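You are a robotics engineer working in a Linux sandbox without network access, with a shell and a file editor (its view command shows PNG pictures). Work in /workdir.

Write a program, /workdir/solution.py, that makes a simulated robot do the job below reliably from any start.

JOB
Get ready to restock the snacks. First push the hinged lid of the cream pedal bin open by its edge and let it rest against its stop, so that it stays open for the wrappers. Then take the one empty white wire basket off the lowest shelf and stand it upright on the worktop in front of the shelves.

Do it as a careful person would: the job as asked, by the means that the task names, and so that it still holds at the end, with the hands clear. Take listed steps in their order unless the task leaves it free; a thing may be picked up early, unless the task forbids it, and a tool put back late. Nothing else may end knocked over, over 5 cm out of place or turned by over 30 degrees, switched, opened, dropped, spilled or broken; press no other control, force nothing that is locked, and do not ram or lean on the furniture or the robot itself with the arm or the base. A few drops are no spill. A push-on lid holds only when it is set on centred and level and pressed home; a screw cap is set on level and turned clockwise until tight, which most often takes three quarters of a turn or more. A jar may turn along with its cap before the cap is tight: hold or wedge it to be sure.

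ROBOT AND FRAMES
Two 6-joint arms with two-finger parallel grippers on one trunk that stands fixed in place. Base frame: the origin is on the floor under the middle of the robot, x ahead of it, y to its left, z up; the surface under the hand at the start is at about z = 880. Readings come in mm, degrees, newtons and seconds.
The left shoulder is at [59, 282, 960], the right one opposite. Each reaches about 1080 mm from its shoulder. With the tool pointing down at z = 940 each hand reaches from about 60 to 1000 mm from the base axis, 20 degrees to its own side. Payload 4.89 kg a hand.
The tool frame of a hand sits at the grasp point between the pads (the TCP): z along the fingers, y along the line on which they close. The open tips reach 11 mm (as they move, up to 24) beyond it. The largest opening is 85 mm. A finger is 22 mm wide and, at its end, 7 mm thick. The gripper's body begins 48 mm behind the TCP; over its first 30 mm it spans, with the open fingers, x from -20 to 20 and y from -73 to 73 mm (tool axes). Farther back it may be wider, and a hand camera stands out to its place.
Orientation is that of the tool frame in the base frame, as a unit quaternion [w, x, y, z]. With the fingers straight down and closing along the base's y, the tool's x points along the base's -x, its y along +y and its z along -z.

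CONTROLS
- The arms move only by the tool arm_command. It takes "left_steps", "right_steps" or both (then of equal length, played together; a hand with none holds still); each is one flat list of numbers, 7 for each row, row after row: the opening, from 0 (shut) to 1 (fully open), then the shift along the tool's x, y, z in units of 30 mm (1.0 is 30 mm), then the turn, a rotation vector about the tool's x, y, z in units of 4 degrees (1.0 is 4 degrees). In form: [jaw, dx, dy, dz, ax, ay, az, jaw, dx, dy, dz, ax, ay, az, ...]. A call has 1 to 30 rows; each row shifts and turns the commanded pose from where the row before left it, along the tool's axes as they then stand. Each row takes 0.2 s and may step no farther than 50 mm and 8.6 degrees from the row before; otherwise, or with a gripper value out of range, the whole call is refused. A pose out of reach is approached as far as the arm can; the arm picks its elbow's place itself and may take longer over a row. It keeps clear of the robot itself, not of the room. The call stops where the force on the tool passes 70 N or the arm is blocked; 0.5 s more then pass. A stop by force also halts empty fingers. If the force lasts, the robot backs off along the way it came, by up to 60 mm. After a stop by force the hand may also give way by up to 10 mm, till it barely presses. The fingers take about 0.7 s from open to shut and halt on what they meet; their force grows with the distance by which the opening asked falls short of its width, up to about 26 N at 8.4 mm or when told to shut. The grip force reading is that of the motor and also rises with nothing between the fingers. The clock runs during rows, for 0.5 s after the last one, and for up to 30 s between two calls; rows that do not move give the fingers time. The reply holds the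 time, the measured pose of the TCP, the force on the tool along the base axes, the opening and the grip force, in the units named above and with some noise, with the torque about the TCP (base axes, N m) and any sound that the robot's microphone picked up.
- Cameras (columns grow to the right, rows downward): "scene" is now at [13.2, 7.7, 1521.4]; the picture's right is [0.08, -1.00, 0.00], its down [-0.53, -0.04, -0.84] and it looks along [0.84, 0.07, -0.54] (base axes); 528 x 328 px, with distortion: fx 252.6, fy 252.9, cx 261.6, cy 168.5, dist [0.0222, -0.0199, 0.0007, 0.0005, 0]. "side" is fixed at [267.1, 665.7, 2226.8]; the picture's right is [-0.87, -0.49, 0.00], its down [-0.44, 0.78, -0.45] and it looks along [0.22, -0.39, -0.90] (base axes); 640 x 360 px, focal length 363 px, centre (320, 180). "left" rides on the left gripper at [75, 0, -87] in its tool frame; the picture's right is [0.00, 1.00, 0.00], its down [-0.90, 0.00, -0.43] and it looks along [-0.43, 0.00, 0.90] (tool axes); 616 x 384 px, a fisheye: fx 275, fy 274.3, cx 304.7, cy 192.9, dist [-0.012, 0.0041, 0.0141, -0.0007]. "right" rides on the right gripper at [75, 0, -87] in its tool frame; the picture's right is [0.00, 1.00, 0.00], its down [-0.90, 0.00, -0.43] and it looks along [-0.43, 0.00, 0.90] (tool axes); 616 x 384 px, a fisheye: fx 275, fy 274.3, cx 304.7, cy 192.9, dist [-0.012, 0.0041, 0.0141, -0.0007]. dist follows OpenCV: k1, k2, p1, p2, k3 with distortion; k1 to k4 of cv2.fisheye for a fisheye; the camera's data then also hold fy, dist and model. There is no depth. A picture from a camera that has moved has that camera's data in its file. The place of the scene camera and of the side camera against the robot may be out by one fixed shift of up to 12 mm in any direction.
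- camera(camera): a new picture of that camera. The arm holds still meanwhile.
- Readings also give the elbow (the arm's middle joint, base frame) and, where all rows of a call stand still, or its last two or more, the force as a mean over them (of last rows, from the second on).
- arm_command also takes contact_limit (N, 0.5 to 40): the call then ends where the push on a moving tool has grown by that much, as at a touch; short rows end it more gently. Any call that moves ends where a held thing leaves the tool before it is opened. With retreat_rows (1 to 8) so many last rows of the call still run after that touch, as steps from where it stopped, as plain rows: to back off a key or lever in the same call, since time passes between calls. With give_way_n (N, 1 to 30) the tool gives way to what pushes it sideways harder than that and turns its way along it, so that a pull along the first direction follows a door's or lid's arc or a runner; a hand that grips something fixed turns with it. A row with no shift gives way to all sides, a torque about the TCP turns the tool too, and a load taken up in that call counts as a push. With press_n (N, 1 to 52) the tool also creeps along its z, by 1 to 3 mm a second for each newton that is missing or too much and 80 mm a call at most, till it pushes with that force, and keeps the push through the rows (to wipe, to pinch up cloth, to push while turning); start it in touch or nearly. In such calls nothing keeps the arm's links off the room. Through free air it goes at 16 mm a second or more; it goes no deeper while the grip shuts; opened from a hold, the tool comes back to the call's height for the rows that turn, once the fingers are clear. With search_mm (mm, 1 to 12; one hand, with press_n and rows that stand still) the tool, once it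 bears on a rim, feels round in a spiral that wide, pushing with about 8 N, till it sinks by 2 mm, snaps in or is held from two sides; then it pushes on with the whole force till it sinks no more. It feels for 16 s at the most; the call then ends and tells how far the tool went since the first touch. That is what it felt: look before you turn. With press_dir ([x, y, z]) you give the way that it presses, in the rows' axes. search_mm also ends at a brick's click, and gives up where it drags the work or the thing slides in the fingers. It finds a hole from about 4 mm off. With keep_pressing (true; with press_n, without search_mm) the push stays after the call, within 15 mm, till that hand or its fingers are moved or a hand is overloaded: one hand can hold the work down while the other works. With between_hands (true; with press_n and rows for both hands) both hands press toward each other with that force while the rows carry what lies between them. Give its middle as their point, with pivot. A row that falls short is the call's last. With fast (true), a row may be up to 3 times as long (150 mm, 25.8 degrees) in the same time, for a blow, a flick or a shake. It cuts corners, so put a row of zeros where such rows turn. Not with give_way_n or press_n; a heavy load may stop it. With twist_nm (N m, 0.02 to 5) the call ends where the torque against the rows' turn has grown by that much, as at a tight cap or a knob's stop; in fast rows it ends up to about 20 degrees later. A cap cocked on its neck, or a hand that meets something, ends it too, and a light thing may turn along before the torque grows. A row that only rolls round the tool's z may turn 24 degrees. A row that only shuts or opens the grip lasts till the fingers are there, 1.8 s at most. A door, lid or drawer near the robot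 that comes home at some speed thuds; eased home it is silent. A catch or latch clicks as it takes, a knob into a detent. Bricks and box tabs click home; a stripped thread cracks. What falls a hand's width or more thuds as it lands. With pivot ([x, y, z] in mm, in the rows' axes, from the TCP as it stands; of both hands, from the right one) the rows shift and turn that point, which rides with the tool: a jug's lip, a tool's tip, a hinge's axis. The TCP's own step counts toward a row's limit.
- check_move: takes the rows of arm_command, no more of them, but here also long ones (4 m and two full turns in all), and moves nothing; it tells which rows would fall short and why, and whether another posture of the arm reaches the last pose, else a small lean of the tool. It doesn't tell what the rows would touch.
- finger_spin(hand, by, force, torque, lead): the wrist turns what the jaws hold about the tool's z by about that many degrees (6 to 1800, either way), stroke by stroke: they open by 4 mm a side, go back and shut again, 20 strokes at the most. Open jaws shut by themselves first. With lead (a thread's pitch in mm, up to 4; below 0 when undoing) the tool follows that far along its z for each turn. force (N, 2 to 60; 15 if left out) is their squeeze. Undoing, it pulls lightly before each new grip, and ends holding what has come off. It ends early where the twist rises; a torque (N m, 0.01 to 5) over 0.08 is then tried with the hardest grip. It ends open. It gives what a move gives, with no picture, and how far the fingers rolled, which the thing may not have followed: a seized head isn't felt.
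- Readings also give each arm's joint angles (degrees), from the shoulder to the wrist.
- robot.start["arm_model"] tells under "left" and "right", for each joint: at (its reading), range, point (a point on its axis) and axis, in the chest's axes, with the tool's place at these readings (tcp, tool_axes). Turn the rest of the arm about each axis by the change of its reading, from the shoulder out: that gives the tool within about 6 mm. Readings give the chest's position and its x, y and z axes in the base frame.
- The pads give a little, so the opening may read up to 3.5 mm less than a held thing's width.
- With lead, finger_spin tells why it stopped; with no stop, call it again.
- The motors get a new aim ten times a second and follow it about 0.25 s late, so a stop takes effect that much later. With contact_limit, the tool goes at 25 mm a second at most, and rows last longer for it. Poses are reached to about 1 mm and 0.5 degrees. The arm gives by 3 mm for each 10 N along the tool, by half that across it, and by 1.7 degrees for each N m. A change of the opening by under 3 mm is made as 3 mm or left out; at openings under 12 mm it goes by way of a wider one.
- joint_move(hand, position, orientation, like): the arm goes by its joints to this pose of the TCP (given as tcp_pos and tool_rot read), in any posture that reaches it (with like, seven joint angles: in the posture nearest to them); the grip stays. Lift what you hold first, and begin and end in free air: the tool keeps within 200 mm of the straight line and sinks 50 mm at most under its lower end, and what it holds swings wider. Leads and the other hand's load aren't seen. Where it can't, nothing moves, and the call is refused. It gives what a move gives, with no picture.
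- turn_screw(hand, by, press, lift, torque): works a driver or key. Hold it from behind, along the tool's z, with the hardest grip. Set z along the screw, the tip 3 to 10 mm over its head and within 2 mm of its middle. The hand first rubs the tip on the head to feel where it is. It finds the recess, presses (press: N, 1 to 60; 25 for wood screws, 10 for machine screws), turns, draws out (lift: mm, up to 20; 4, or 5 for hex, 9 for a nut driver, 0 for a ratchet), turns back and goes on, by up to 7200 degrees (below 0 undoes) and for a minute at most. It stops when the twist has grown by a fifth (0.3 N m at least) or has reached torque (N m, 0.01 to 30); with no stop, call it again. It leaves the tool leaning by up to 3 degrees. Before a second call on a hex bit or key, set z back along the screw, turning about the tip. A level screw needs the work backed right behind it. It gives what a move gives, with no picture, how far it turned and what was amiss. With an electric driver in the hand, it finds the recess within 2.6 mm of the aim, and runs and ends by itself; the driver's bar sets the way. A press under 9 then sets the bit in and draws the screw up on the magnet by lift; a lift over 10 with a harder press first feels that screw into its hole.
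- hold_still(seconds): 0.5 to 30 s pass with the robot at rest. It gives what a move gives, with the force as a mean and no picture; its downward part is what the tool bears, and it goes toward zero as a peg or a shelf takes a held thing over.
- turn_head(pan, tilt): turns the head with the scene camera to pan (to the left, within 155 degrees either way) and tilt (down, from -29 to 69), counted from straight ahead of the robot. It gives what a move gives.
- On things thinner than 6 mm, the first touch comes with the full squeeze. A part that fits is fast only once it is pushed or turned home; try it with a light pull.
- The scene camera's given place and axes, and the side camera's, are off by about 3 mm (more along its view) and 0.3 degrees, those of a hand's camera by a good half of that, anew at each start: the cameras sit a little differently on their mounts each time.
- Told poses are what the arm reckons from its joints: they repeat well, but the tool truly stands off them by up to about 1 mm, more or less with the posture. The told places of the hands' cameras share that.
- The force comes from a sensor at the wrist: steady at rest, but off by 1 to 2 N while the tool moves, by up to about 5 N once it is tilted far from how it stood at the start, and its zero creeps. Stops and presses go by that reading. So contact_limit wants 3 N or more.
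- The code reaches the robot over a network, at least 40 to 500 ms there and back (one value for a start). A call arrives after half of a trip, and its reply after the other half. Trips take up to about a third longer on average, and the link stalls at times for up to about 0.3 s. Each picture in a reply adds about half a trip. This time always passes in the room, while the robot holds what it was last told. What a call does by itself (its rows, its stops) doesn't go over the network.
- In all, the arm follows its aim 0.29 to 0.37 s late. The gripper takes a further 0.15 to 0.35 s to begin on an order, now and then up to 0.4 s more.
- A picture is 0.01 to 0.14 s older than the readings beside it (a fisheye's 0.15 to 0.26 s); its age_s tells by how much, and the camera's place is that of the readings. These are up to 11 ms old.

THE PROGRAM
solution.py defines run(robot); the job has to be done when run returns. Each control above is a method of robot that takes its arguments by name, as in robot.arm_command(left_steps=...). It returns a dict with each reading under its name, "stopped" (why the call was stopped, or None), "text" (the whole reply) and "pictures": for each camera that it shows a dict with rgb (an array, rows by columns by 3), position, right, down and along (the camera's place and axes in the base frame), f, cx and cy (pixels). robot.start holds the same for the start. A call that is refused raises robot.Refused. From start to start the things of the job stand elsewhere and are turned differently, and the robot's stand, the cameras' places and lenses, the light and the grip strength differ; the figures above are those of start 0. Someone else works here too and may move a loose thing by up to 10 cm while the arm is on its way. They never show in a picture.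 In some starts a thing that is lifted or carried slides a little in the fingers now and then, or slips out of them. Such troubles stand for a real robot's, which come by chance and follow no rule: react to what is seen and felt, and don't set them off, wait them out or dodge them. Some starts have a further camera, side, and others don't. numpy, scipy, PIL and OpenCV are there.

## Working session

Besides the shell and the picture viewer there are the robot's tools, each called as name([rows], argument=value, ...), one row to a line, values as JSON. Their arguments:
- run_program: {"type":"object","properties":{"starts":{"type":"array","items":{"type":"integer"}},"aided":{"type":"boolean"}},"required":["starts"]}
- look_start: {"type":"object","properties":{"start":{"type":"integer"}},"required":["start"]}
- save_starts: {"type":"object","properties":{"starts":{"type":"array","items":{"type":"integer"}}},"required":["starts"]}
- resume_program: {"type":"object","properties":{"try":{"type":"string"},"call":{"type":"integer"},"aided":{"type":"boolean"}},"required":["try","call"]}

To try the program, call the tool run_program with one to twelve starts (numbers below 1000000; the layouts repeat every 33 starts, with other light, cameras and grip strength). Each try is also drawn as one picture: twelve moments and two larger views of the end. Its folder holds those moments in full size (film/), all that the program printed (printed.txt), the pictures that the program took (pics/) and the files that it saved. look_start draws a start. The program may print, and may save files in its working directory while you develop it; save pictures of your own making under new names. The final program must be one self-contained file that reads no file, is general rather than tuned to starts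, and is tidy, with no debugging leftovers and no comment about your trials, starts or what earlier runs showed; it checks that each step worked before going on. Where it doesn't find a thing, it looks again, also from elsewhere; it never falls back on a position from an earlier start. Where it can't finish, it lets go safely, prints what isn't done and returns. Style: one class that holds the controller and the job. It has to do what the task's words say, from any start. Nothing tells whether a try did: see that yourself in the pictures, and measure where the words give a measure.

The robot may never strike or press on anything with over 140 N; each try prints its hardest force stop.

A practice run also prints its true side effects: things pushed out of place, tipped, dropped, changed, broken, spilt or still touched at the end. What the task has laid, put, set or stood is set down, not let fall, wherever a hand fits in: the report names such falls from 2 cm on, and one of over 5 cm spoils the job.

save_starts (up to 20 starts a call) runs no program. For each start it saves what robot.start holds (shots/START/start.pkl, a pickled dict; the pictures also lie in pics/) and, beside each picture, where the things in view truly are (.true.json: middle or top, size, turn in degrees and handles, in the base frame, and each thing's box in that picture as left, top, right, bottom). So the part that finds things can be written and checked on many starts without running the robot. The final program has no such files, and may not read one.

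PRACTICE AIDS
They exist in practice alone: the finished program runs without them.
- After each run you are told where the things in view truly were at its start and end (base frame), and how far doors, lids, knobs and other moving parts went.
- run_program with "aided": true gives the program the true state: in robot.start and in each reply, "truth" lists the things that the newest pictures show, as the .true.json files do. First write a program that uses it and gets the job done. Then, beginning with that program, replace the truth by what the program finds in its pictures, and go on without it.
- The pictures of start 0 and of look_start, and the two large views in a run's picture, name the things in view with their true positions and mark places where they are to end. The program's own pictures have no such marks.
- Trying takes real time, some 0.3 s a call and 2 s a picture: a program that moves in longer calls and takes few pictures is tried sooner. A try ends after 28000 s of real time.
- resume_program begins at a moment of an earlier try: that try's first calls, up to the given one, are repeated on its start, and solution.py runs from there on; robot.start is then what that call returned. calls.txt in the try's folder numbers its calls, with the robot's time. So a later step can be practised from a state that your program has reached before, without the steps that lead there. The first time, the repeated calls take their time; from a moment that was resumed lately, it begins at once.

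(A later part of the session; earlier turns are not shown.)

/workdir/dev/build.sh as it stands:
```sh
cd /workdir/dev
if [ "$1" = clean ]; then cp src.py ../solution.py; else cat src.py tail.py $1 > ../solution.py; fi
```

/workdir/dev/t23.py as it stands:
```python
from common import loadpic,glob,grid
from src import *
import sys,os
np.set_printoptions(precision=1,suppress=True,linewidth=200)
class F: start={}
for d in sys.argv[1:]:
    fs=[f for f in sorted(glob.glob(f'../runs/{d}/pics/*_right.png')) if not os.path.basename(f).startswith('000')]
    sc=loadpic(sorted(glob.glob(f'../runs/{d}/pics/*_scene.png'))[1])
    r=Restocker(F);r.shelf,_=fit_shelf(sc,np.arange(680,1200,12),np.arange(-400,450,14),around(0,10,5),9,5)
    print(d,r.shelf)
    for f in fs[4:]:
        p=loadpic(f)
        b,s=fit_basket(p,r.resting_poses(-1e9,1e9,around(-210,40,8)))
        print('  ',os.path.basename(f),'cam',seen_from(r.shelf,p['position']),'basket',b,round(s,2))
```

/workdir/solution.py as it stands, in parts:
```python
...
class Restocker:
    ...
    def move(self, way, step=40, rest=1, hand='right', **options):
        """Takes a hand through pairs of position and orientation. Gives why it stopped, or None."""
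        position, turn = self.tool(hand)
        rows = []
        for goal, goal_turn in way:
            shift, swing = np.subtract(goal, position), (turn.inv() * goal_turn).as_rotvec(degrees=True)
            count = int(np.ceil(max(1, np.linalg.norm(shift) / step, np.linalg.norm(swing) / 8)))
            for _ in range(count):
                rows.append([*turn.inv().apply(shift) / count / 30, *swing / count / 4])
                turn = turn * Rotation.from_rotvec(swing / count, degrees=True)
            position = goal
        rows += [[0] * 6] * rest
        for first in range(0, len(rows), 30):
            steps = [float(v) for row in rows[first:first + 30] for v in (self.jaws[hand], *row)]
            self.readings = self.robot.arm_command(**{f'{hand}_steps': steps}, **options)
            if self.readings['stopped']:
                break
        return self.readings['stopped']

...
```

run_program(starts=[3,23], aided=true)

```text
start 3: the program ran to its end; ended at 106 s after 42 calls; force stops 0; side effects: none; picture: runs/016_start3/film.png
truly, at the start (base frame, mm): pedal bin lid middle [710.0, 219.0, 1243.0], turned to -0.0 degrees (shut 0.0, open 94.0); fruit snack basket middle [1069.0, -113.0, 995.0], turned -93.0 degrees; worktop in front of the shelves top [735.0, 100.0, 880.0], turned -90.0 degrees; pedal bin middle [710.0, 220.0, 1052.0], turned 0.0 degrees; pedal middle [710.0, 70.0, 919.0], turned to -0.0 degrees (shut 0.0, open 6.0); jar lid middle [850.0, -330.0, 972.0], turned -80.0 degrees
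truly, at the end (base frame, mm): pedal bin lid middle [710.0, 368.0, 1354.0], turned to 94.0 degrees (shut 0.0, open 94.0); fruit snack basket middle [824.0, -113.0, 955.0], turned -92.0 degrees; worktop in front of the shelves top [735.0, 100.0, 880.0], turned -90.0 degrees; pedal middle [710.0, 70.0, 919.0], turned to -0.0 degrees (shut 0.0, open 6.0); jar lid middle [850.0, -330.0, 972.0], turned -80.0 degrees; popping corn jar middle [850.0, -330.0, 927.0], turned -80.0 degrees; pedal bin middle [710.0, 220.0, 1052.0], turned 0.0 degrees
truly, parts that move: pedal bin lid turns from 0 (shut) to 94 (open) degrees: -0 at the start, -0 to 94 on the way, 94 at the end; pedal turns from 0 (shut) to 6 (open) degrees: -0 at the start, -0 to -0 on the way, -0 at the end; dial turns from 0 (shut) to 355 (open) degrees: 0 at the start, 0 to 0 on the way, 0 at the end; top right pantry counter drawer slides from 0 (shut) to 705 (open) mm: 0 at the start, 0 to 0 on the way, 0 at the end
REACH rim now 4 0 15 right hand would fall short: row 7, 8, 9, 10, 11 (row 7: joint 3 at its end (1 is at the shoulder); short by 9.0 mm and 0.0 degrees; no clear posture reaches the last pose from here)
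REACH rim now 4 8 15 right hand would fall short: row 8, 9, 10, 11 (row 8: joint 3 at its end (1 is at the shoulder); short by 11.0 mm and 0.0 degrees; no clear posture reaches the last pose from here)
REACH rim now 4 0 8 right hand would fall short: row 6, 7, 8, 9, 10, 11 (row 6: joint 3 at its end (1 is at the shoulder); short by 4.0 mm and 0.0 degrees; no clear posture reaches the last pose from here)
REACH rim now 4 10 8 right hand would fall short: row 7, 8, 9, 10, 11 (row 7: joint 3 at its end (1 is at the shoulder); short by 3.0 mm and 0.0 degrees; no clear posture reaches the last pose from here)
Done: the bin's lid is open and the empty basket stands on the worktop.

start 23: the program ran to its end; ended at 129 s after 51 calls; force stops 0; side effects: none; picture: runs/016_start23/film.png
truly, at the start (base frame, mm): pedal bin lid middle [710.0, 269.0, 1243.0], turned to -0.0 degrees (shut 0.0, open 94.0); fruit snack basket middle [1049.0, -63.0, 993.0], turned -93.0 degrees; pedal bin middle [710.0, 270.0, 1052.0], turned 0.0 degrees; pedal middle [710.0, 120.0, 919.0], turned to -0.0 degrees (shut 0.0, open 6.0); jar lid middle [850.0, -280.0, 972.0], turned -80.0 degrees; flour scoop middle [630.0, -550.0, 901.0], turned -70.0 degrees
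truly, at the end (base frame, mm): pedal bin lid middle [710.0, 418.0, 1354.0], turned to 94.0 degrees (shut 0.0, open 94.0); fruit snack basket middle [821.0, -63.0, 955.0], turned -93.0 degrees; worktop in front of the shelves top [735.0, 150.0, 880.0], turned -90.0 degrees; pedal middle [710.0, 120.0, 919.0], turned to -0.0 degrees (shut 0.0, open 6.0); jar lid middle [850.0, -280.0, 972.0], turned -80.0 degrees; pedal bin middle [710.0, 270.0, 1052.0], turned 0.0 degrees; popping corn jar middle [850.0, -280.0, 927.0], turned -80.0 degrees; jar lid middle [1000.0, 107.0, 1041.0], turned -85.0 degrees
truly, parts that move: pedal bin lid turns from 0 (shut) to 94 (open) degrees: -0 at the start, -0 to 94 on the way, 94 at the end; pedal turns from 0 (shut) to 6 (open) degrees: -0 at the start, -0 to -0 on the way, -0 at the end; dial turns from 0 (shut) to 355 (open) degrees: 0 at the start, 0 to 0 on the way, 0 at the end; top right pantry counter drawer slides from 0 (shut) to 705 (open) mm: 0 at the start, 0 to 0 on the way, 0 at the end
REACH rim now -17 0 15 right hand would fall short: row 5, 6, 7, 8, 9, 10, 11 (row 5: joint 3 at its end (1 is at the shoulder); short by 10.0 mm and 0.0 degrees; no clear posture reaches the last pose from here)
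REACH rim now -17 8 15 right hand would fall short: row 6, 7, 8, 9, 10, 11 (row 6: joint 3 at its end (1 is at the shoulder); short by 8.0 mm and 0.0 degrees; no clear posture reaches the last pose from here)
REACH rim now -17 0 8 right hand would fall short: row 4, 5, 6, 7, 8, 9, 10, 11 (row 4: joint 3 at its end (1 is at the shoulder); short by 5.0 mm and 0.0 degrees; no clear posture reaches the last pose from here)
REACH rim now -17 10 8 right hand would fall short: row 6, 7, 8, 9, 10, 11 (row 6: joint 3 at its end (1 is at the shoulder); short by 11.0 mm and 0.0 degrees; no clear posture reaches the last pose from here)
Done: the bin's lid is open and the empty basket stands on the worktop.
```

```bash
cd /workdir/dev; sh build.sh clean; cmp ../solution.py ../runs/015_start2014/solution.py && echo same-as-run-015; awk 'length($0)>120' ../solution.py; grep -n -i -E "truth|trial|debug|open\(|print\(" ../solution.py; diff src_v1.py ../solution.py | grep '^>' | head -70
```

```text
same-as-run-015
609:            print(f'The hand could not be drawn back: {trouble}.')
618:            print("Done: the bin's lid is open and the empty basket stands on the worktop.")
621:            print(f'Not done: {"; ".join(to_do)}. Reason: {trouble}.')
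> MOUTH = (116.0, 344.0)               # radius, height
> def mouth_model(grain):
>     """The edge of the open bin's dark mouth, as seen from above and from -x."""
>     angle = np.radians(np.arange(0, 360, 4.5)).reshape(16, 5)
>     ring = np.stack([np.cos(angle), np.sin(angle), 0 * angle], -1)
>     edge = MOUTH[0] * ring + (0, 0, MOUTH[1])
>     out = grain * (ring + 0.6 * ring[..., :1] * (0, 0, 1))
>     return np.stack([edge - out, edge + out, edge + out], 1), np.full(len(edge), -1)
> 
> 
>     grey = picture['rgb'].mean(2, dtype=np.float32)
>     shade = np.log(grey + 1 + grey.mean() / 9)
> def facing(picture, poses):
>     """Turns poses of a round thing so that its x points away from the camera."""
>     poses, away = poses.copy(), poses[:, :2] - picture['position'][:2]
>     poses[:, 3] = np.degrees(np.arctan2(away[:, 1], away[:, 0]))
>     return poses
> 
> 
>         return match(picture, bin_model, grain, facing(picture, poses), 0.7)
> def fit_mouth(picture, bin_pose):
>     """Finds the open bin near a pose. Its height is left free, to take up the camera's error of tilt."""
>     for reach, step, slack, grain in ((126, 6, 0, 5), (20, 2, 8, 2)):
>         poses = lattice(around(bin_pose[0], reach, step), around(bin_pose[1], reach, step),
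>                         around(WORKTOP, slack, 1), bin_pose[3], 0)
>         bin_pose, score = best(zip(poses, match(picture, mouth_model, grain, facing(picture, poses), 1.0)))
>     return bin_pose, score
> 
> 
>     return best(zip(poses[:, 3:], match(picture, tab_model, 3, poses, 0.5)))
>                 if score > 0.4 and pedal_score > 0.25:
>                 if score > 0.35:
>         """Gives the bin's pose as a picture from the hand shows it, and the score."""
>         return pose, score
>             pose, score = self.sight_bin(picture)
>             if score < 0.2:
>             pose, _ = self.sight_bin(self.look())
>             if np.linalg.norm(pose[:2] - self.bin[:2]) < 9:
>             pose, mouth_score = fit_mouth(picture, self.bin)
>             (_, angle), tab_score = fit_lid(picture, pose, pose[3], np.arange(60, 102, 0.25), 8)
>             if mouth_score > 0.4 and tab_score > 0.4:
>                 self.bin[:2] = pose[:2]
>                 return angle
>         return abs(self.basket[4]) < 4 and abs(z - WIRE - WALL) < 10 and x < -2 * BASKET_HALF
```

run_program(starts=[51217,73405,8842,130977,264018,391556,470263,555121,618734,702489,845312,963057])

```text
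start 51217: the program ran to its end; ended at 93 s after 30 calls; force stops 0; side effects: none; picture: runs/017_start51217/film.png
truly, at the start (base frame, mm): pedal bin lid middle [560.0, 119.0, 1243.0], turned to -0.0 degrees (shut 0.0, open 94.0); fruit snack basket middle [902.0, -213.0, 993.0], turned -93.0 degrees; worktop in front of the shelves top [585.0, 0.0, 880.0], turned -90.0 degrees; jar lid middle [700.0, -430.0, 972.0], turned -80.0 degrees; pedal bin middle [560.0, 120.0, 1052.0], turned 0.0 degrees; popping corn jar middle [700.0, -430.0, 927.0], turned -80.0 degrees; pedal middle [560.0, -30.0, 919.0], turned to -0.0 degrees (shut 0.0, open 6.0); chopped peanut jar middle [878.0, -53.0, 1236.0], turned -90.0 degrees; wooden jar lid middle [878.0, -53.0, 1286.0], turned -90.0 degrees; almond jar middle [955.0, -239.0, 1259.0], turned -90.0 degrees
truly, at the end (base frame, mm): pedal bin lid middle [560.0, 268.0, 1354.0], turned to 94.0 degrees (shut 0.0, open 94.0); fruit snack basket middle [669.0, -206.0, 955.0], turned -92.0 degrees; worktop in front of the shelves top [585.0, 0.0, 880.0], turned -90.0 degrees; pedal middle [560.0, -30.0, 919.0], turned to -0.0 degrees (shut 0.0, open 6.0); jar lid middle [700.0, -430.0, 972.0], turned -80.0 degrees; pedal bin middle [560.0, 120.0, 1052.0], turned 0.0 degrees; popping corn jar middle [700.0, -430.0, 927.0], turned -80.0 degrees; jar lid middle [854.0, -43.0, 1041.0], turned -85.0 degrees
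truly, parts that move: pedal bin lid turns from 0 (shut) to 94 (open) degrees: -0 at the start, -0 to 94 on the way, 94 at the end; pedal turns from 0 (shut) to 6 (open) degrees: -0 at the start, -0 to -0 on the way, -0 at the end; dial turns from 0 (shut) to 355 (open) degrees: 0 at the start, 0 to 0 on the way, 0 at the end; top right pantry counter drawer slides from 0 (shut) to 705 (open) mm: 0 at the start, 0 to 0 on the way, 0 at the end
Done: the bin's lid is open and the empty basket stands on the worktop.

start 73405: the program ran to its end; ended at 105 s after 32 calls; force stops 0; side effects: none; picture: runs/017_start73405/film.png
truly, at the start (base frame, mm): pedal bin lid middle [660.0, 169.0, 1243.0], turned to -0.0 degrees (shut 0.0, open 94.0); fruit snack basket middle [1084.0, -163.0, 995.0], turned -93.0 degrees; worktop in front of the shelves top [685.0, 50.0, 880.0], turned -90.0 degrees; pedal bin middle [660.0, 170.0, 1052.0], turned 0.0 degrees; jar lid middle [800.0, -380.0, 972.0], turned -80.0 degrees; pedal middle [660.0, 20.0, 919.0], turned to -0.0 degrees (shut 0.0, open 6.0); popping corn jar middle [800.0, -380.0, 927.0], turned -80.0 degrees
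truly, at the end (base frame, mm): pedal bin lid middle [660.0, 318.0, 1354.0], turned to 94.0 degrees (shut 0.0, open 94.0); fruit snack basket middle [772.0, -159.0, 955.0], turned -91.0 degrees; worktop in front of the shelves top [685.0, 50.0, 880.0], turned -90.0 degrees; pedal middle [660.0, 20.0, 919.0], turned to -0.0 degrees (shut 0.0, open 6.0); jar lid middle [800.0, -380.0, 972.0], turned -80.0 degrees; popping corn jar middle [800.0, -380.0, 927.0], turned -80.0 degrees; pedal bin middle [660.0, 170.0, 1052.0], turned 0.0 degrees
truly, parts that move: pedal bin lid turns from 0 (shut) to 94 (open) degrees: -0 at the start, -0 to 94 on the way, 94 at the end; pedal turns from 0 (shut) to 6 (open) degrees: -0 at the start, -0 to -0 on the way, -0 at the end; dial turns from 0 (shut) to 355 (open) degrees: 0 at the start, 0 to 0 on the way, 0 at the end; top right pantry counter drawer slides from 0 (shut) to 705 (open) mm: 0 at the start, 0 to 0 on the way, 0 at the end
Done: the bin's lid is open and the empty basket stands on the worktop.

start 8842: the program ran to its end; ended at 99 s after 30 calls; force stops 0; side effects: none; picture: runs/017_start8842/film.png
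truly, at the start (base frame, mm): pedal bin lid middle [660.0, 169.0, 1243.0], turned to -0.0 degrees (shut 0.0, open 94.0); fruit snack basket middle [1010.0, -163.0, 995.0], turned -93.0 degrees; worktop in front of the shelves top [685.0, 50.0, 880.0], turned -90.0 degrees; pedal bin middle [660.0, 170.0, 1052.0], turned 0.0 degrees; jar lid middle [800.0, -380.0, 972.0], turned -80.0 degrees; pedal middle [660.0, 20.0, 919.0], turned to -0.0 degrees (shut 0.0, open 6.0); popping corn jar middle [800.0, -380.0, 927.0], turned -80.0 degrees
truly, at the end (base frame, mm): pedal bin lid middle [660.0, 318.0, 1354.0], turned to 94.0 degrees (shut 0.0, open 94.0); fruit snack basket middle [772.0, -162.0, 955.0], turned -92.0 degrees; worktop in front of the shelves top [685.0, 50.0, 880.0], turned -90.0 degrees; pedal middle [660.0, 20.0, 919.0], turned to -0.0 degrees (shut 0.0, open 6.0); jar lid middle [800.0, -380.0, 972.0], turned -80.0 degrees; pedal bin middle [660.0, 170.0, 1052.0], turned 0.0 degrees; popping corn jar middle [800.0, -380.0, 927.0], turned -80.0 degrees; jar lid middle [960.0, 7.0, 1041.0], turned -86.0 degrees
truly, parts that move: pedal bin lid turns from 0 (shut) to 94 (open) degrees: -0 at the start, -0 to 94 on the way, 94 at the end; pedal turns from 0 (shut) to 6 (open) degrees: -0 at the start, -0 to -0 on the way, -0 at the end; dial turns from 0 (shut) to 355 (open) degrees: 0 at the start, 0 to 0 on the way, 0 at the end; top right pantry counter drawer slides from 0 (shut) to 705 (open) mm: 0 at the start, 0 to 0 on the way, 0 at the end
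Done: the bin's lid is open and the empty basket stands on the worktop.

start 130977: the program ran to its end; ended at 92 s after 31 calls; force stops 0; side effects: none; picture: runs/017_start130977/film.png
truly, at the start (base frame, mm): pedal bin lid middle [660.0, 219.0, 1243.0], turned to -0.0 degrees (shut 0.0, open 94.0); fruit snack basket middle [1008.0, -113.0, 995.0], turned -93.0 degrees; worktop in front of the shelves top [685.0, 100.0, 880.0], turned -90.0 degrees; pedal bin middle [660.0, 220.0, 1052.0], turned 0.0 degrees; jar lid middle [800.0, -330.0, 972.0], turned -80.0 degrees; pedal middle [660.0, 70.0, 919.0], turned to -0.0 degrees (shut 0.0, open 6.0); popping corn jar middle [800.0, -330.0, 927.0], turned -80.0 degrees
truly, at the end (base frame, mm): pedal bin lid middle [660.0, 368.0, 1354.0], turned to 94.0 degrees (shut 0.0, open 94.0); fruit snack basket middle [772.0, -111.0, 955.0], turned -91.0 degrees; worktop in front of the shelves top [685.0, 100.0, 880.0], turned -90.0 degrees; pedal middle [660.0, 70.0, 919.0], turned to -0.0 degrees (shut 0.0, open 6.0); jar lid middle [800.0, -330.0, 972.0], turned -80.0 degrees; pedal bin middle [660.0, 220.0, 1052.0], turned 0.0 degrees; popping corn jar middle [800.0, -330.0, 927.0], turned -80.0 degrees; jar lid middle [959.0, 57.0, 1041.0], turned -86.0 degrees
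truly, parts that move: pedal bin lid turns from 0 (shut) to 94 (open) degrees: -0 at the start, -0 to 94 on the way, 94 at the end; pedal turns from 0 (shut) to 6 (open) degrees: -0 at the start, -0 to -0 on the way, -0 at the end; dial turns from 0 (shut) to 355 (open) degrees: 0 at the start, 0 to 0 on the way, 0 at the end; top right pantry counter drawer slides from 0 (shut) to 705 (open) mm: 0 at the start, 0 to 0 on the way, 0 at the end
Done: the bin's lid is open and the empty basket stands on the worktop.

start 264018: the program ran to its end; ended at 104 s after 35 calls; force stops 0; side effects: none; picture: runs/017_start264018/film.png
truly, at the start (base frame, mm): pedal bin lid middle [660.0, 219.0, 1243.0], turned to -0.0 degrees (shut 0.0, open 94.0); fruit snack basket middle [1048.0, -118.0, 995.0], turned 90.0 degrees; pedal bin middle [660.0, 220.0, 1052.0], turned 0.0 degrees; jar lid middle [800.0, -330.0, 972.0], turned -80.0 degrees; pedal middle [660.0, 70.0, 919.0], turned to -0.0 degrees (shut 0.0, open 6.0); popping corn jar middle [800.0, -330.0, 927.0], turned -80.0 degrees
truly, at the end (base frame, mm): pedal bin lid middle [660.0, 368.0, 1354.0], turned to 94.0 degrees (shut 0.0, open 94.0); fruit snack basket middle [775.0, -103.0, 955.0], turned 91.0 degrees; worktop in front of the shelves top [685.0, 100.0, 880.0], turned -90.0 degrees; pedal middle [660.0, 70.0, 919.0], turned to -0.0 degrees (shut 0.0, open 6.0); jar lid middle [800.0, -330.0, 972.0], turned -80.0 degrees; pedal bin middle [660.0, 220.0, 1052.0], turned 0.0 degrees; popping corn jar middle [800.0, -330.0, 927.0], turned -80.0 degrees
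truly, parts that move: pedal bin lid turns from 0 (shut) to 94 (open) degrees: -0 at the start, -0 to 94 on the way, 94 at the end; pedal turns from 0 (shut) to 6 (open) degrees: -0 at the start, -0 to -0 on the way, -0 at the end; dial turns from 0 (shut) to 355 (open) degrees: 0 at the start, 0 to 0 on the way, 0 at the end; top right pantry counter drawer slides from 0 (shut) to 705 (open) mm: 0 at the start, 0 to 0 on the way, 0 at the end
Done: the bin's lid is open and the empty basket stands on the worktop.

start 391556: the program ran to its end; ended at 100 s after 32 calls; force stops 0; side effects: none; picture: runs/017_start391556/film.png
truly, at the start (base frame, mm): pedal bin lid middle [560.0, 219.0, 1243.0], turned to -0.0 degrees (shut 0.0, open 94.0); fruit snack basket middle [974.0, -113.0, 995.0], turned -93.0 degrees; worktop in front of the shelves top [585.0, 100.0, 880.0], turned -90.0 degrees; jar lid middle [700.0, -330.0, 972.0], turned -80.0 degrees; pedal bin middle [560.0, 220.0, 1052.0], turned 0.0 degrees; popping corn jar middle [700.0, -330.0, 927.0], turned -80.0 degrees; pedal middle [560.0, 70.0, 919.0], turned to -0.0 degrees (shut 0.0, open 6.0)
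truly, at the end (base frame, mm): pedal bin lid middle [560.0, 368.0, 1354.0], turned to 94.0 degrees (shut 0.0, open 94.0); fruit snack basket middle [671.0, -112.0, 955.0], turned -91.0 degrees; worktop in front of the shelves top [585.0, 100.0, 880.0], turned -90.0 degrees; pedal middle [560.0, 70.0, 919.0], turned to -0.0 degrees (shut 0.0, open 6.0); jar lid middle [700.0, -330.0, 972.0], turned -80.0 degrees; pedal bin middle [560.0, 220.0, 1052.0], turned 0.0 degrees; popping corn jar middle [700.0, -330.0, 927.0], turned -80.0 degrees
truly, parts that move: pedal bin lid turns from 0 (shut) to 94 (open) degrees: -0 at the start, -0 to 94 on the way, 94 at the end; pedal turns from 0 (shut) to 6 (open) degrees: -0 at the start, -0 to -0 on the way, -0 at the end; dial turns from 0 (shut) to 355 (open) degrees: 0 at the start, 0 to 0 on the way, 0 at the end; top right pantry counter drawer slides from 0 (shut) to 705 (open) mm: 0 at the start, 0 to 0 on the way, 0 at the end
Done: the bin's lid is open and the empty basket stands on the worktop.

start 470263: the program ran to its end; ended at 101 s after 32 calls; force stops 0; side effects: none; picture: runs/017_start470263/film.png
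truly, at the start (base frame, mm): pedal bin lid middle [660.0, 169.0, 1243.0], turned to -0.0 degrees (shut 0.0, open 94.0); fruit snack basket middle [1084.0, -163.0, 995.0], turned -93.0 degrees; worktop in front of the shelves top [685.0, 50.0, 880.0], turned -90.0 degrees; pedal bin middle [660.0, 170.0, 1052.0], turned 0.0 degrees; jar lid middle [800.0, -380.0, 972.0], turned -80.0 degrees; pedal middle [660.0, 20.0, 919.0], turned to -0.0 degrees (shut 0.0, open 6.0); popping corn jar middle [800.0, -380.0, 927.0], turned -80.0 degrees
truly, at the end (base frame, mm): pedal bin lid middle [660.0, 318.0, 1354.0], turned to 94.0 degrees (shut 0.0, open 94.0); fruit snack basket middle [773.0, -161.0, 955.0], turned -92.0 degrees; worktop in front of the shelves top [685.0, 50.0, 880.0], turned -90.0 degrees; pedal middle [660.0, 20.0, 919.0], turned to -0.0 degrees (shut 0.0, open 6.0); jar lid middle [800.0, -380.0, 972.0], turned -80.0 degrees; pedal bin middle [660.0, 170.0, 1052.0], turned 0.0 degrees; popping corn jar middle [800.0, -380.0, 927.0], turned -80.0 degrees
truly, parts that move: pedal bin lid turns from 0 (shut) to 94 (open) degrees: -0 at the start, -0 to 94 on the way, 94 at the end; pedal turns from 0 (shut) to 6 (open) degrees: -0 at the start, -0 to -0 on the way, -0 at the end; dial turns from 0 (shut) to 355 (open) degrees: 0 at the start, 0 to 0 on the way, 0 at the end; top right pantry counter drawer slides from 0 (shut) to 705 (open) mm: 0 at the start, 0 to 0 on the way, 0 at the end
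Done: the bin's lid is open and the empty basket stands on the worktop.

start 555121: the program ran to its end; ended at 88 s after 30 calls; force stops 0; side effects: none; picture: runs/017_start555121/film.png
truly, at the start (base frame, mm): pedal bin lid middle [610.0, 219.0, 1243.0], turned to -0.0 degrees (shut 0.0, open 94.0); fruit snack basket middle [963.0, -113.0, 995.0], turned -93.0 degrees; worktop in front of the shelves top [635.0, 100.0, 880.0], turned -90.0 degrees; jar lid middle [750.0, -330.0, 972.0], turned -80.0 degrees; pedal bin middle [610.0, 220.0, 1052.0], turned 0.0 degrees; popping corn jar middle [750.0, -330.0, 927.0], turned -80.0 degrees; pedal middle [610.0, 70.0, 919.0], turned to -0.0 degrees (shut 0.0, open 6.0)
truly, at the end (base frame, mm): pedal bin lid middle [610.0, 368.0, 1354.0], turned to 94.0 degrees (shut 0.0, open 94.0); fruit snack basket middle [723.0, -111.0, 955.0], turned -91.0 degrees; worktop in front of the shelves top [635.0, 100.0, 880.0], turned -90.0 degrees; pedal middle [610.0, 70.0, 919.0], turned to -0.0 degrees (shut 0.0, open 6.0); jar lid middle [750.0, -330.0, 972.0], turned -80.0 degrees; popping corn jar middle [750.0, -330.0, 927.0], turned -80.0 degrees; pedal bin middle [610.0, 220.0, 1052.0], turned 0.0 degrees; jar lid middle [918.0, 57.0, 1045.0], turned -87.0 degrees
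truly, parts that move: pedal bin lid turns from 0 (shut) to 94 (open) degrees: -0 at the start, -0 to 94 on the way, 94 at the end; pedal turns from 0 (shut) to 6 (open) degrees: -0 at the start, -0 to -0 on the way, -0 at the end; dial turns from 0 (shut) to 355 (open) degrees: 0 at the start, 0 to 0 on the way, 0 at the end; top right pantry counter drawer slides from 0 (shut) to 705 (open) mm: 0 at the start, 0 to 0 on the way, 0 at the end
Done: the bin's lid is open and the empty basket stands on the worktop.

start 618734: the program ran to its end; ended at 111 s after 33 calls; force stops 0; side effects: none; picture: runs/017_start618734/film.png
truly, at the start (base frame, mm): pedal bin lid middle [660.0, 169.0, 1243.0], turned to -0.0 degrees (shut 0.0, open 94.0); fruit snack basket middle [1073.0, -163.0, 995.0], turned -93.0 degrees; pedal bin middle [660.0, 170.0, 1052.0], turned 0.0 degrees; jar lid middle [800.0, -380.0, 972.0], turned -80.0 degrees; pedal middle [660.0, 20.0, 919.0], turned to -0.0 degrees (shut 0.0, open 6.0); popping corn jar middle [800.0, -380.0, 927.0], turned -80.0 degrees
truly, at the end (base frame, mm): pedal bin lid middle [660.0, 318.0, 1354.0], turned to 94.0 degrees (shut 0.0, open 94.0); fruit snack basket middle [770.0, -159.0, 955.0], turned -91.0 degrees; worktop in front of the shelves top [685.0, 50.0, 880.0], turned -90.0 degrees; pedal middle [659.0, 20.0, 919.0], turned to -0.0 degrees (shut 0.0, open 6.0); jar lid middle [800.0, -380.0, 972.0], turned -80.0 degrees; pedal bin middle [660.0, 170.0, 1052.0], turned 0.0 degrees; popping corn jar middle [800.0, -380.0, 927.0], turned -80.0 degrees
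truly, parts that move: pedal bin lid turns from 0 (shut) to 94 (open) degrees: -0 at the start, -0 to 94 on the way, 94 at the end; pedal turns from 0 (shut) to 6 (open) degrees: -0 at the start, -0 to -0 on the way, -0 at the end; dial turns from 0 (shut) to 355 (open) degrees: 0 at the start, 0 to 0 on the way, 0 at the end; top right pantry counter drawer slides from 0 (shut) to 705 (open) mm: 0 at the start, 0 to 0 on the way, 0 at the end
Done: the bin's lid is open and the empty basket stands on the worktop.

start 702489: the program ran to its end; ended at 128 s after 42 calls; force stops 0; side effects: none; picture: runs/017_start702489/film.png
truly, at the start (base frame, mm): pedal bin lid middle [660.0, 219.0, 1243.0], turned to -0.0 degrees (shut 0.0, open 94.0); fruit snack basket middle [1048.0, -118.0, 995.0], turned 90.0 degrees; worktop in front of the shelves top [685.0, 100.0, 880.0], turned -90.0 degrees; pedal bin middle [660.0, 220.0, 1052.0], turned 0.0 degrees; jar lid middle [800.0, -330.0, 972.0], turned -80.0 degrees; pedal middle [660.0, 70.0, 919.0], turned to -0.0 degrees (shut 0.0, open 6.0); popping corn jar middle [800.0, -330.0, 927.0], turned -80.0 degrees
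truly, at the end (base frame, mm): pedal bin lid middle [660.0, 368.0, 1354.0], turned to 94.0 degrees (shut 0.0, open 94.0); fruit snack basket middle [770.0, -106.0, 955.0], turned 91.0 degrees; worktop in front of the shelves top [685.0, 100.0, 880.0], turned -90.0 degrees; pedal middle [660.0, 70.0, 919.0], turned to -0.0 degrees (shut 0.0, open 6.0); jar lid middle [800.0, -330.0, 972.0], turned -80.0 degrees; pedal bin middle [660.0, 220.0, 1052.0], turned 0.0 degrees; popping corn jar middle [800.0, -330.0, 927.0], turned -80.0 degrees
truly, parts that move: pedal bin lid turns from 0 (shut) to 94 (open) degrees: -0 at the start, -0 to 94 on the way, 94 at the end; pedal turns from 0 (shut) to 6 (open) degrees: -0 at the start, -0 to -0 on the way, -0 at the end; dial turns from 0 (shut) to 355 (open) degrees: 0 at the start, 0 to 0 on the way, 0 at the end; top right pantry counter drawer slides from 0 (shut) to 705 (open) mm: 0 at the start, 0 to 0 on the way, 0 at the end
Done: the bin's lid is open and the empty basket stands on the worktop.

start 845312: the program ran to its end; ended at 102 s after 34 calls; force stops 0; side effects: none; picture: runs/017_start845312/film.png
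truly, at the start (base frame, mm): pedal bin lid middle [660.0, 169.0, 1243.0], turned to -0.0 degrees (shut 0.0, open 94.0); fruit snack basket middle [1073.0, -163.0, 995.0], turned -93.0 degrees; worktop in front of the shelves top [685.0, 50.0, 880.0], turned -90.0 degrees; pedal bin middle [660.0, 170.0, 1052.0], turned 0.0 degrees; jar lid middle [800.0, -380.0, 972.0], turned -80.0 degrees; pedal middle [660.0, 20.0, 919.0], turned to -0.0 degrees (shut 0.0, open 6.0); popping corn jar middle [800.0, -380.0, 927.0], turned -80.0 degrees
truly, at the end (base frame, mm): pedal bin lid middle [660.0, 318.0, 1354.0], turned to 94.0 degrees (shut 0.0, open 94.0); fruit snack basket middle [773.0, -165.0, 955.0], turned -92.0 degrees; worktop in front of the shelves top [685.0, 50.0, 880.0], turned -90.0 degrees; pedal middle [660.0, 20.0, 919.0], turned to -0.0 degrees (shut 0.0, open 6.0); jar lid middle [800.0, -380.0, 972.0], turned -80.0 degrees; popping corn jar middle [800.0, -380.0, 927.0], turned -80.0 degrees; pedal bin middle [660.0, 170.0, 1052.0], turned 0.0 degrees
truly, parts that move: pedal bin lid turns from 0 (shut) to 94 (open) degrees: -0 at the start, -0 to 94 on the way, 94 at the end; pedal turns from 0 (shut) to 6 (open) degrees: -0 at the start, -0 to -0 on the way, -0 at the end; dial turns from 0 (shut) to 355 (open) degrees: 0 at the start, 0 to 0 on the way, 0 at the end; top right pantry counter drawer slides from 0 (shut) to 705 (open) mm: 0 at the start, 0 to 0 on the way, 0 at the end
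Done: the bin's lid is open and the empty basket stands on the worktop.

start 963057: the program ran to its end; ended at 97 s after 33 calls; force stops 0; side effects: none; picture: runs/017_start963057/film.png
truly, at the start (base frame, mm): pedal bin lid middle [660.0, 219.0, 1243.0], turned to -0.0 degrees (shut 0.0, open 94.0); fruit snack basket middle [1048.0, -118.0, 995.0], turned 90.0 degrees; pedal bin middle [660.0, 220.0, 1052.0], turned 0.0 degrees; jar lid middle [800.0, -330.0, 972.0], turned -80.0 degrees; pedal middle [660.0, 70.0, 919.0], turned to -0.0 degrees (shut 0.0, open 6.0); popping corn jar middle [800.0, -330.0, 927.0], turned -80.0 degrees
truly, at the end (base frame, mm): pedal bin lid middle [660.0, 368.0, 1354.0], turned to 94.0 degrees (shut 0.0, open 94.0); fruit snack basket middle [773.0, -117.0, 955.0], turned 91.0 degrees; worktop in front of the shelves top [685.0, 100.0, 880.0], turned -90.0 degrees; pedal middle [660.0, 70.0, 919.0], turned to -0.0 degrees (shut 0.0, open 6.0); jar lid middle [800.0, -330.0, 972.0], turned -80.0 degrees; popping corn jar middle [800.0, -330.0, 927.0], turned -80.0 degrees; pedal bin middle [660.0, 220.0, 1052.0], turned 0.0 degrees
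truly, parts that move: pedal bin lid turns from 0 (shut) to 94 (open) degrees: -0 at the start, -0 to 94 on the way, 94 at the end; pedal turns from 0 (shut) to 6 (open) degrees: -0 at the start, -0 to -0 on the way, -0 at the end; dial turns from 0 (shut) to 355 (open) degrees: 0 at the start, 0 to 0 on the way, 0 at the end; top right pantry counter drawer slides from 0 (shut) to 705 (open) mm: 0 at the start, 0 to 0 on the way, 0 at the end
Done: the bin's lid is open and the empty basket stands on the worktop.
```

```bash
cd /workdir/dev; tr '\n' ';' < ../runs/017_start702489/calls.txt | sed 's/arm_command/arm/g'; echo; timeout 400 python3 t23.py 017_start702489; cmp ../solution.py ../runs/017_start702489/solution.py && echo final-is-what-ran
```

```text
1 3.0 s arm;2 3.1 s camera;3 8.1 s arm;4 8.2 s camera;5 9.9 s arm;6 10.1 s camera;7 13.2 s arm;8 16.9 s arm;9 17.0 s camera;10 18.4 s arm;11 37.2 s arm;12 39.9 s arm;13 41.3 s arm;14 43.5 s arm;15 43.6 s camera;16 47.5 s arm;17 49.3 s arm;18 49.4 s camera;19 53.9 s arm;20 54.1 s camera;21 58.8 s arm;22 58.9 s camera;23 64.5 s arm;24 67.2 s arm;25 69.2 s arm;26 71.8 s arm;27 72.0 s camera;28 78.4 s arm;29 78.6 s camera;30 84.9 s arm;31 85.0 s camera;32 90.5 s arm;33 93.1 s arm;34 93.2 s camera;35 103.9 s arm;36 108.3 s arm;37 114.4 s arm;38 120.6 s arm;39 124.3 s arm;40 126.1 s arm;41 127.7 s arm;42 127.8 s camera;
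017_start702489 [923.  103.  880.    0.8   0. ]
   023_right.png cam [-361.3 -167.9  353.5] basket [ 961.6 -117.7 1064.2    1.2   -0.2] 0.74
   025_right.png cam [-158.2 -143.1  214. ] basket [ 958.4 -118.1 1068.2   -0.2   -0.5] 0.77
   028_right.png cam [-121.1 -145.2  217.6] basket [ 956.9 -118.3 1067.8    0.8   -0.2] 0.76
   035_right.png cam [-453.8 -156.9  282.3] basket [1015.7 -106.3 1064.5   -0.2    0. ] 0.67
   038_right.png cam [-158.8 -133.   214.6] basket [1009.7 -107.7 1066.5    1.8    0.2] 0.7
   041_right.png cam [ -68.5 -134.5  216.2] basket [1008.5 -107.2 1066.2   -0.2    0. ] 0.71
   045_right.png cam [  -0.4 -134.8  210.8] basket [1006.6 -105.3 1065.8    0.2    0.2] 0.5
   057_right.png cam [-454.3 -145.   281.6] basket [ 679.4 -107.1 1027.5    1.2    0. ] 0.61
final-is-what-ran
```

View /workdir/runs/017_start702489/film.png

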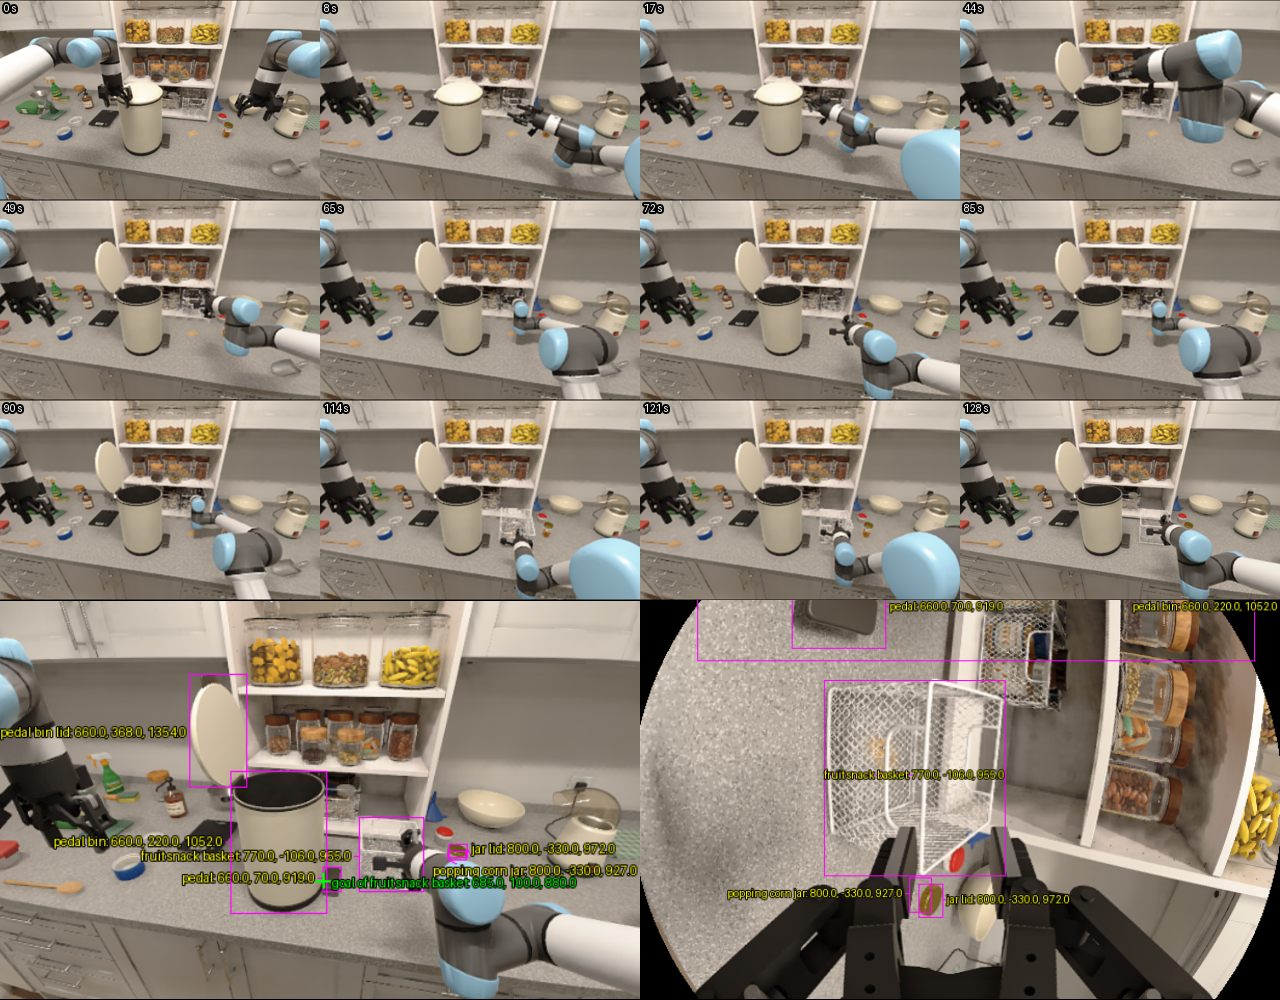

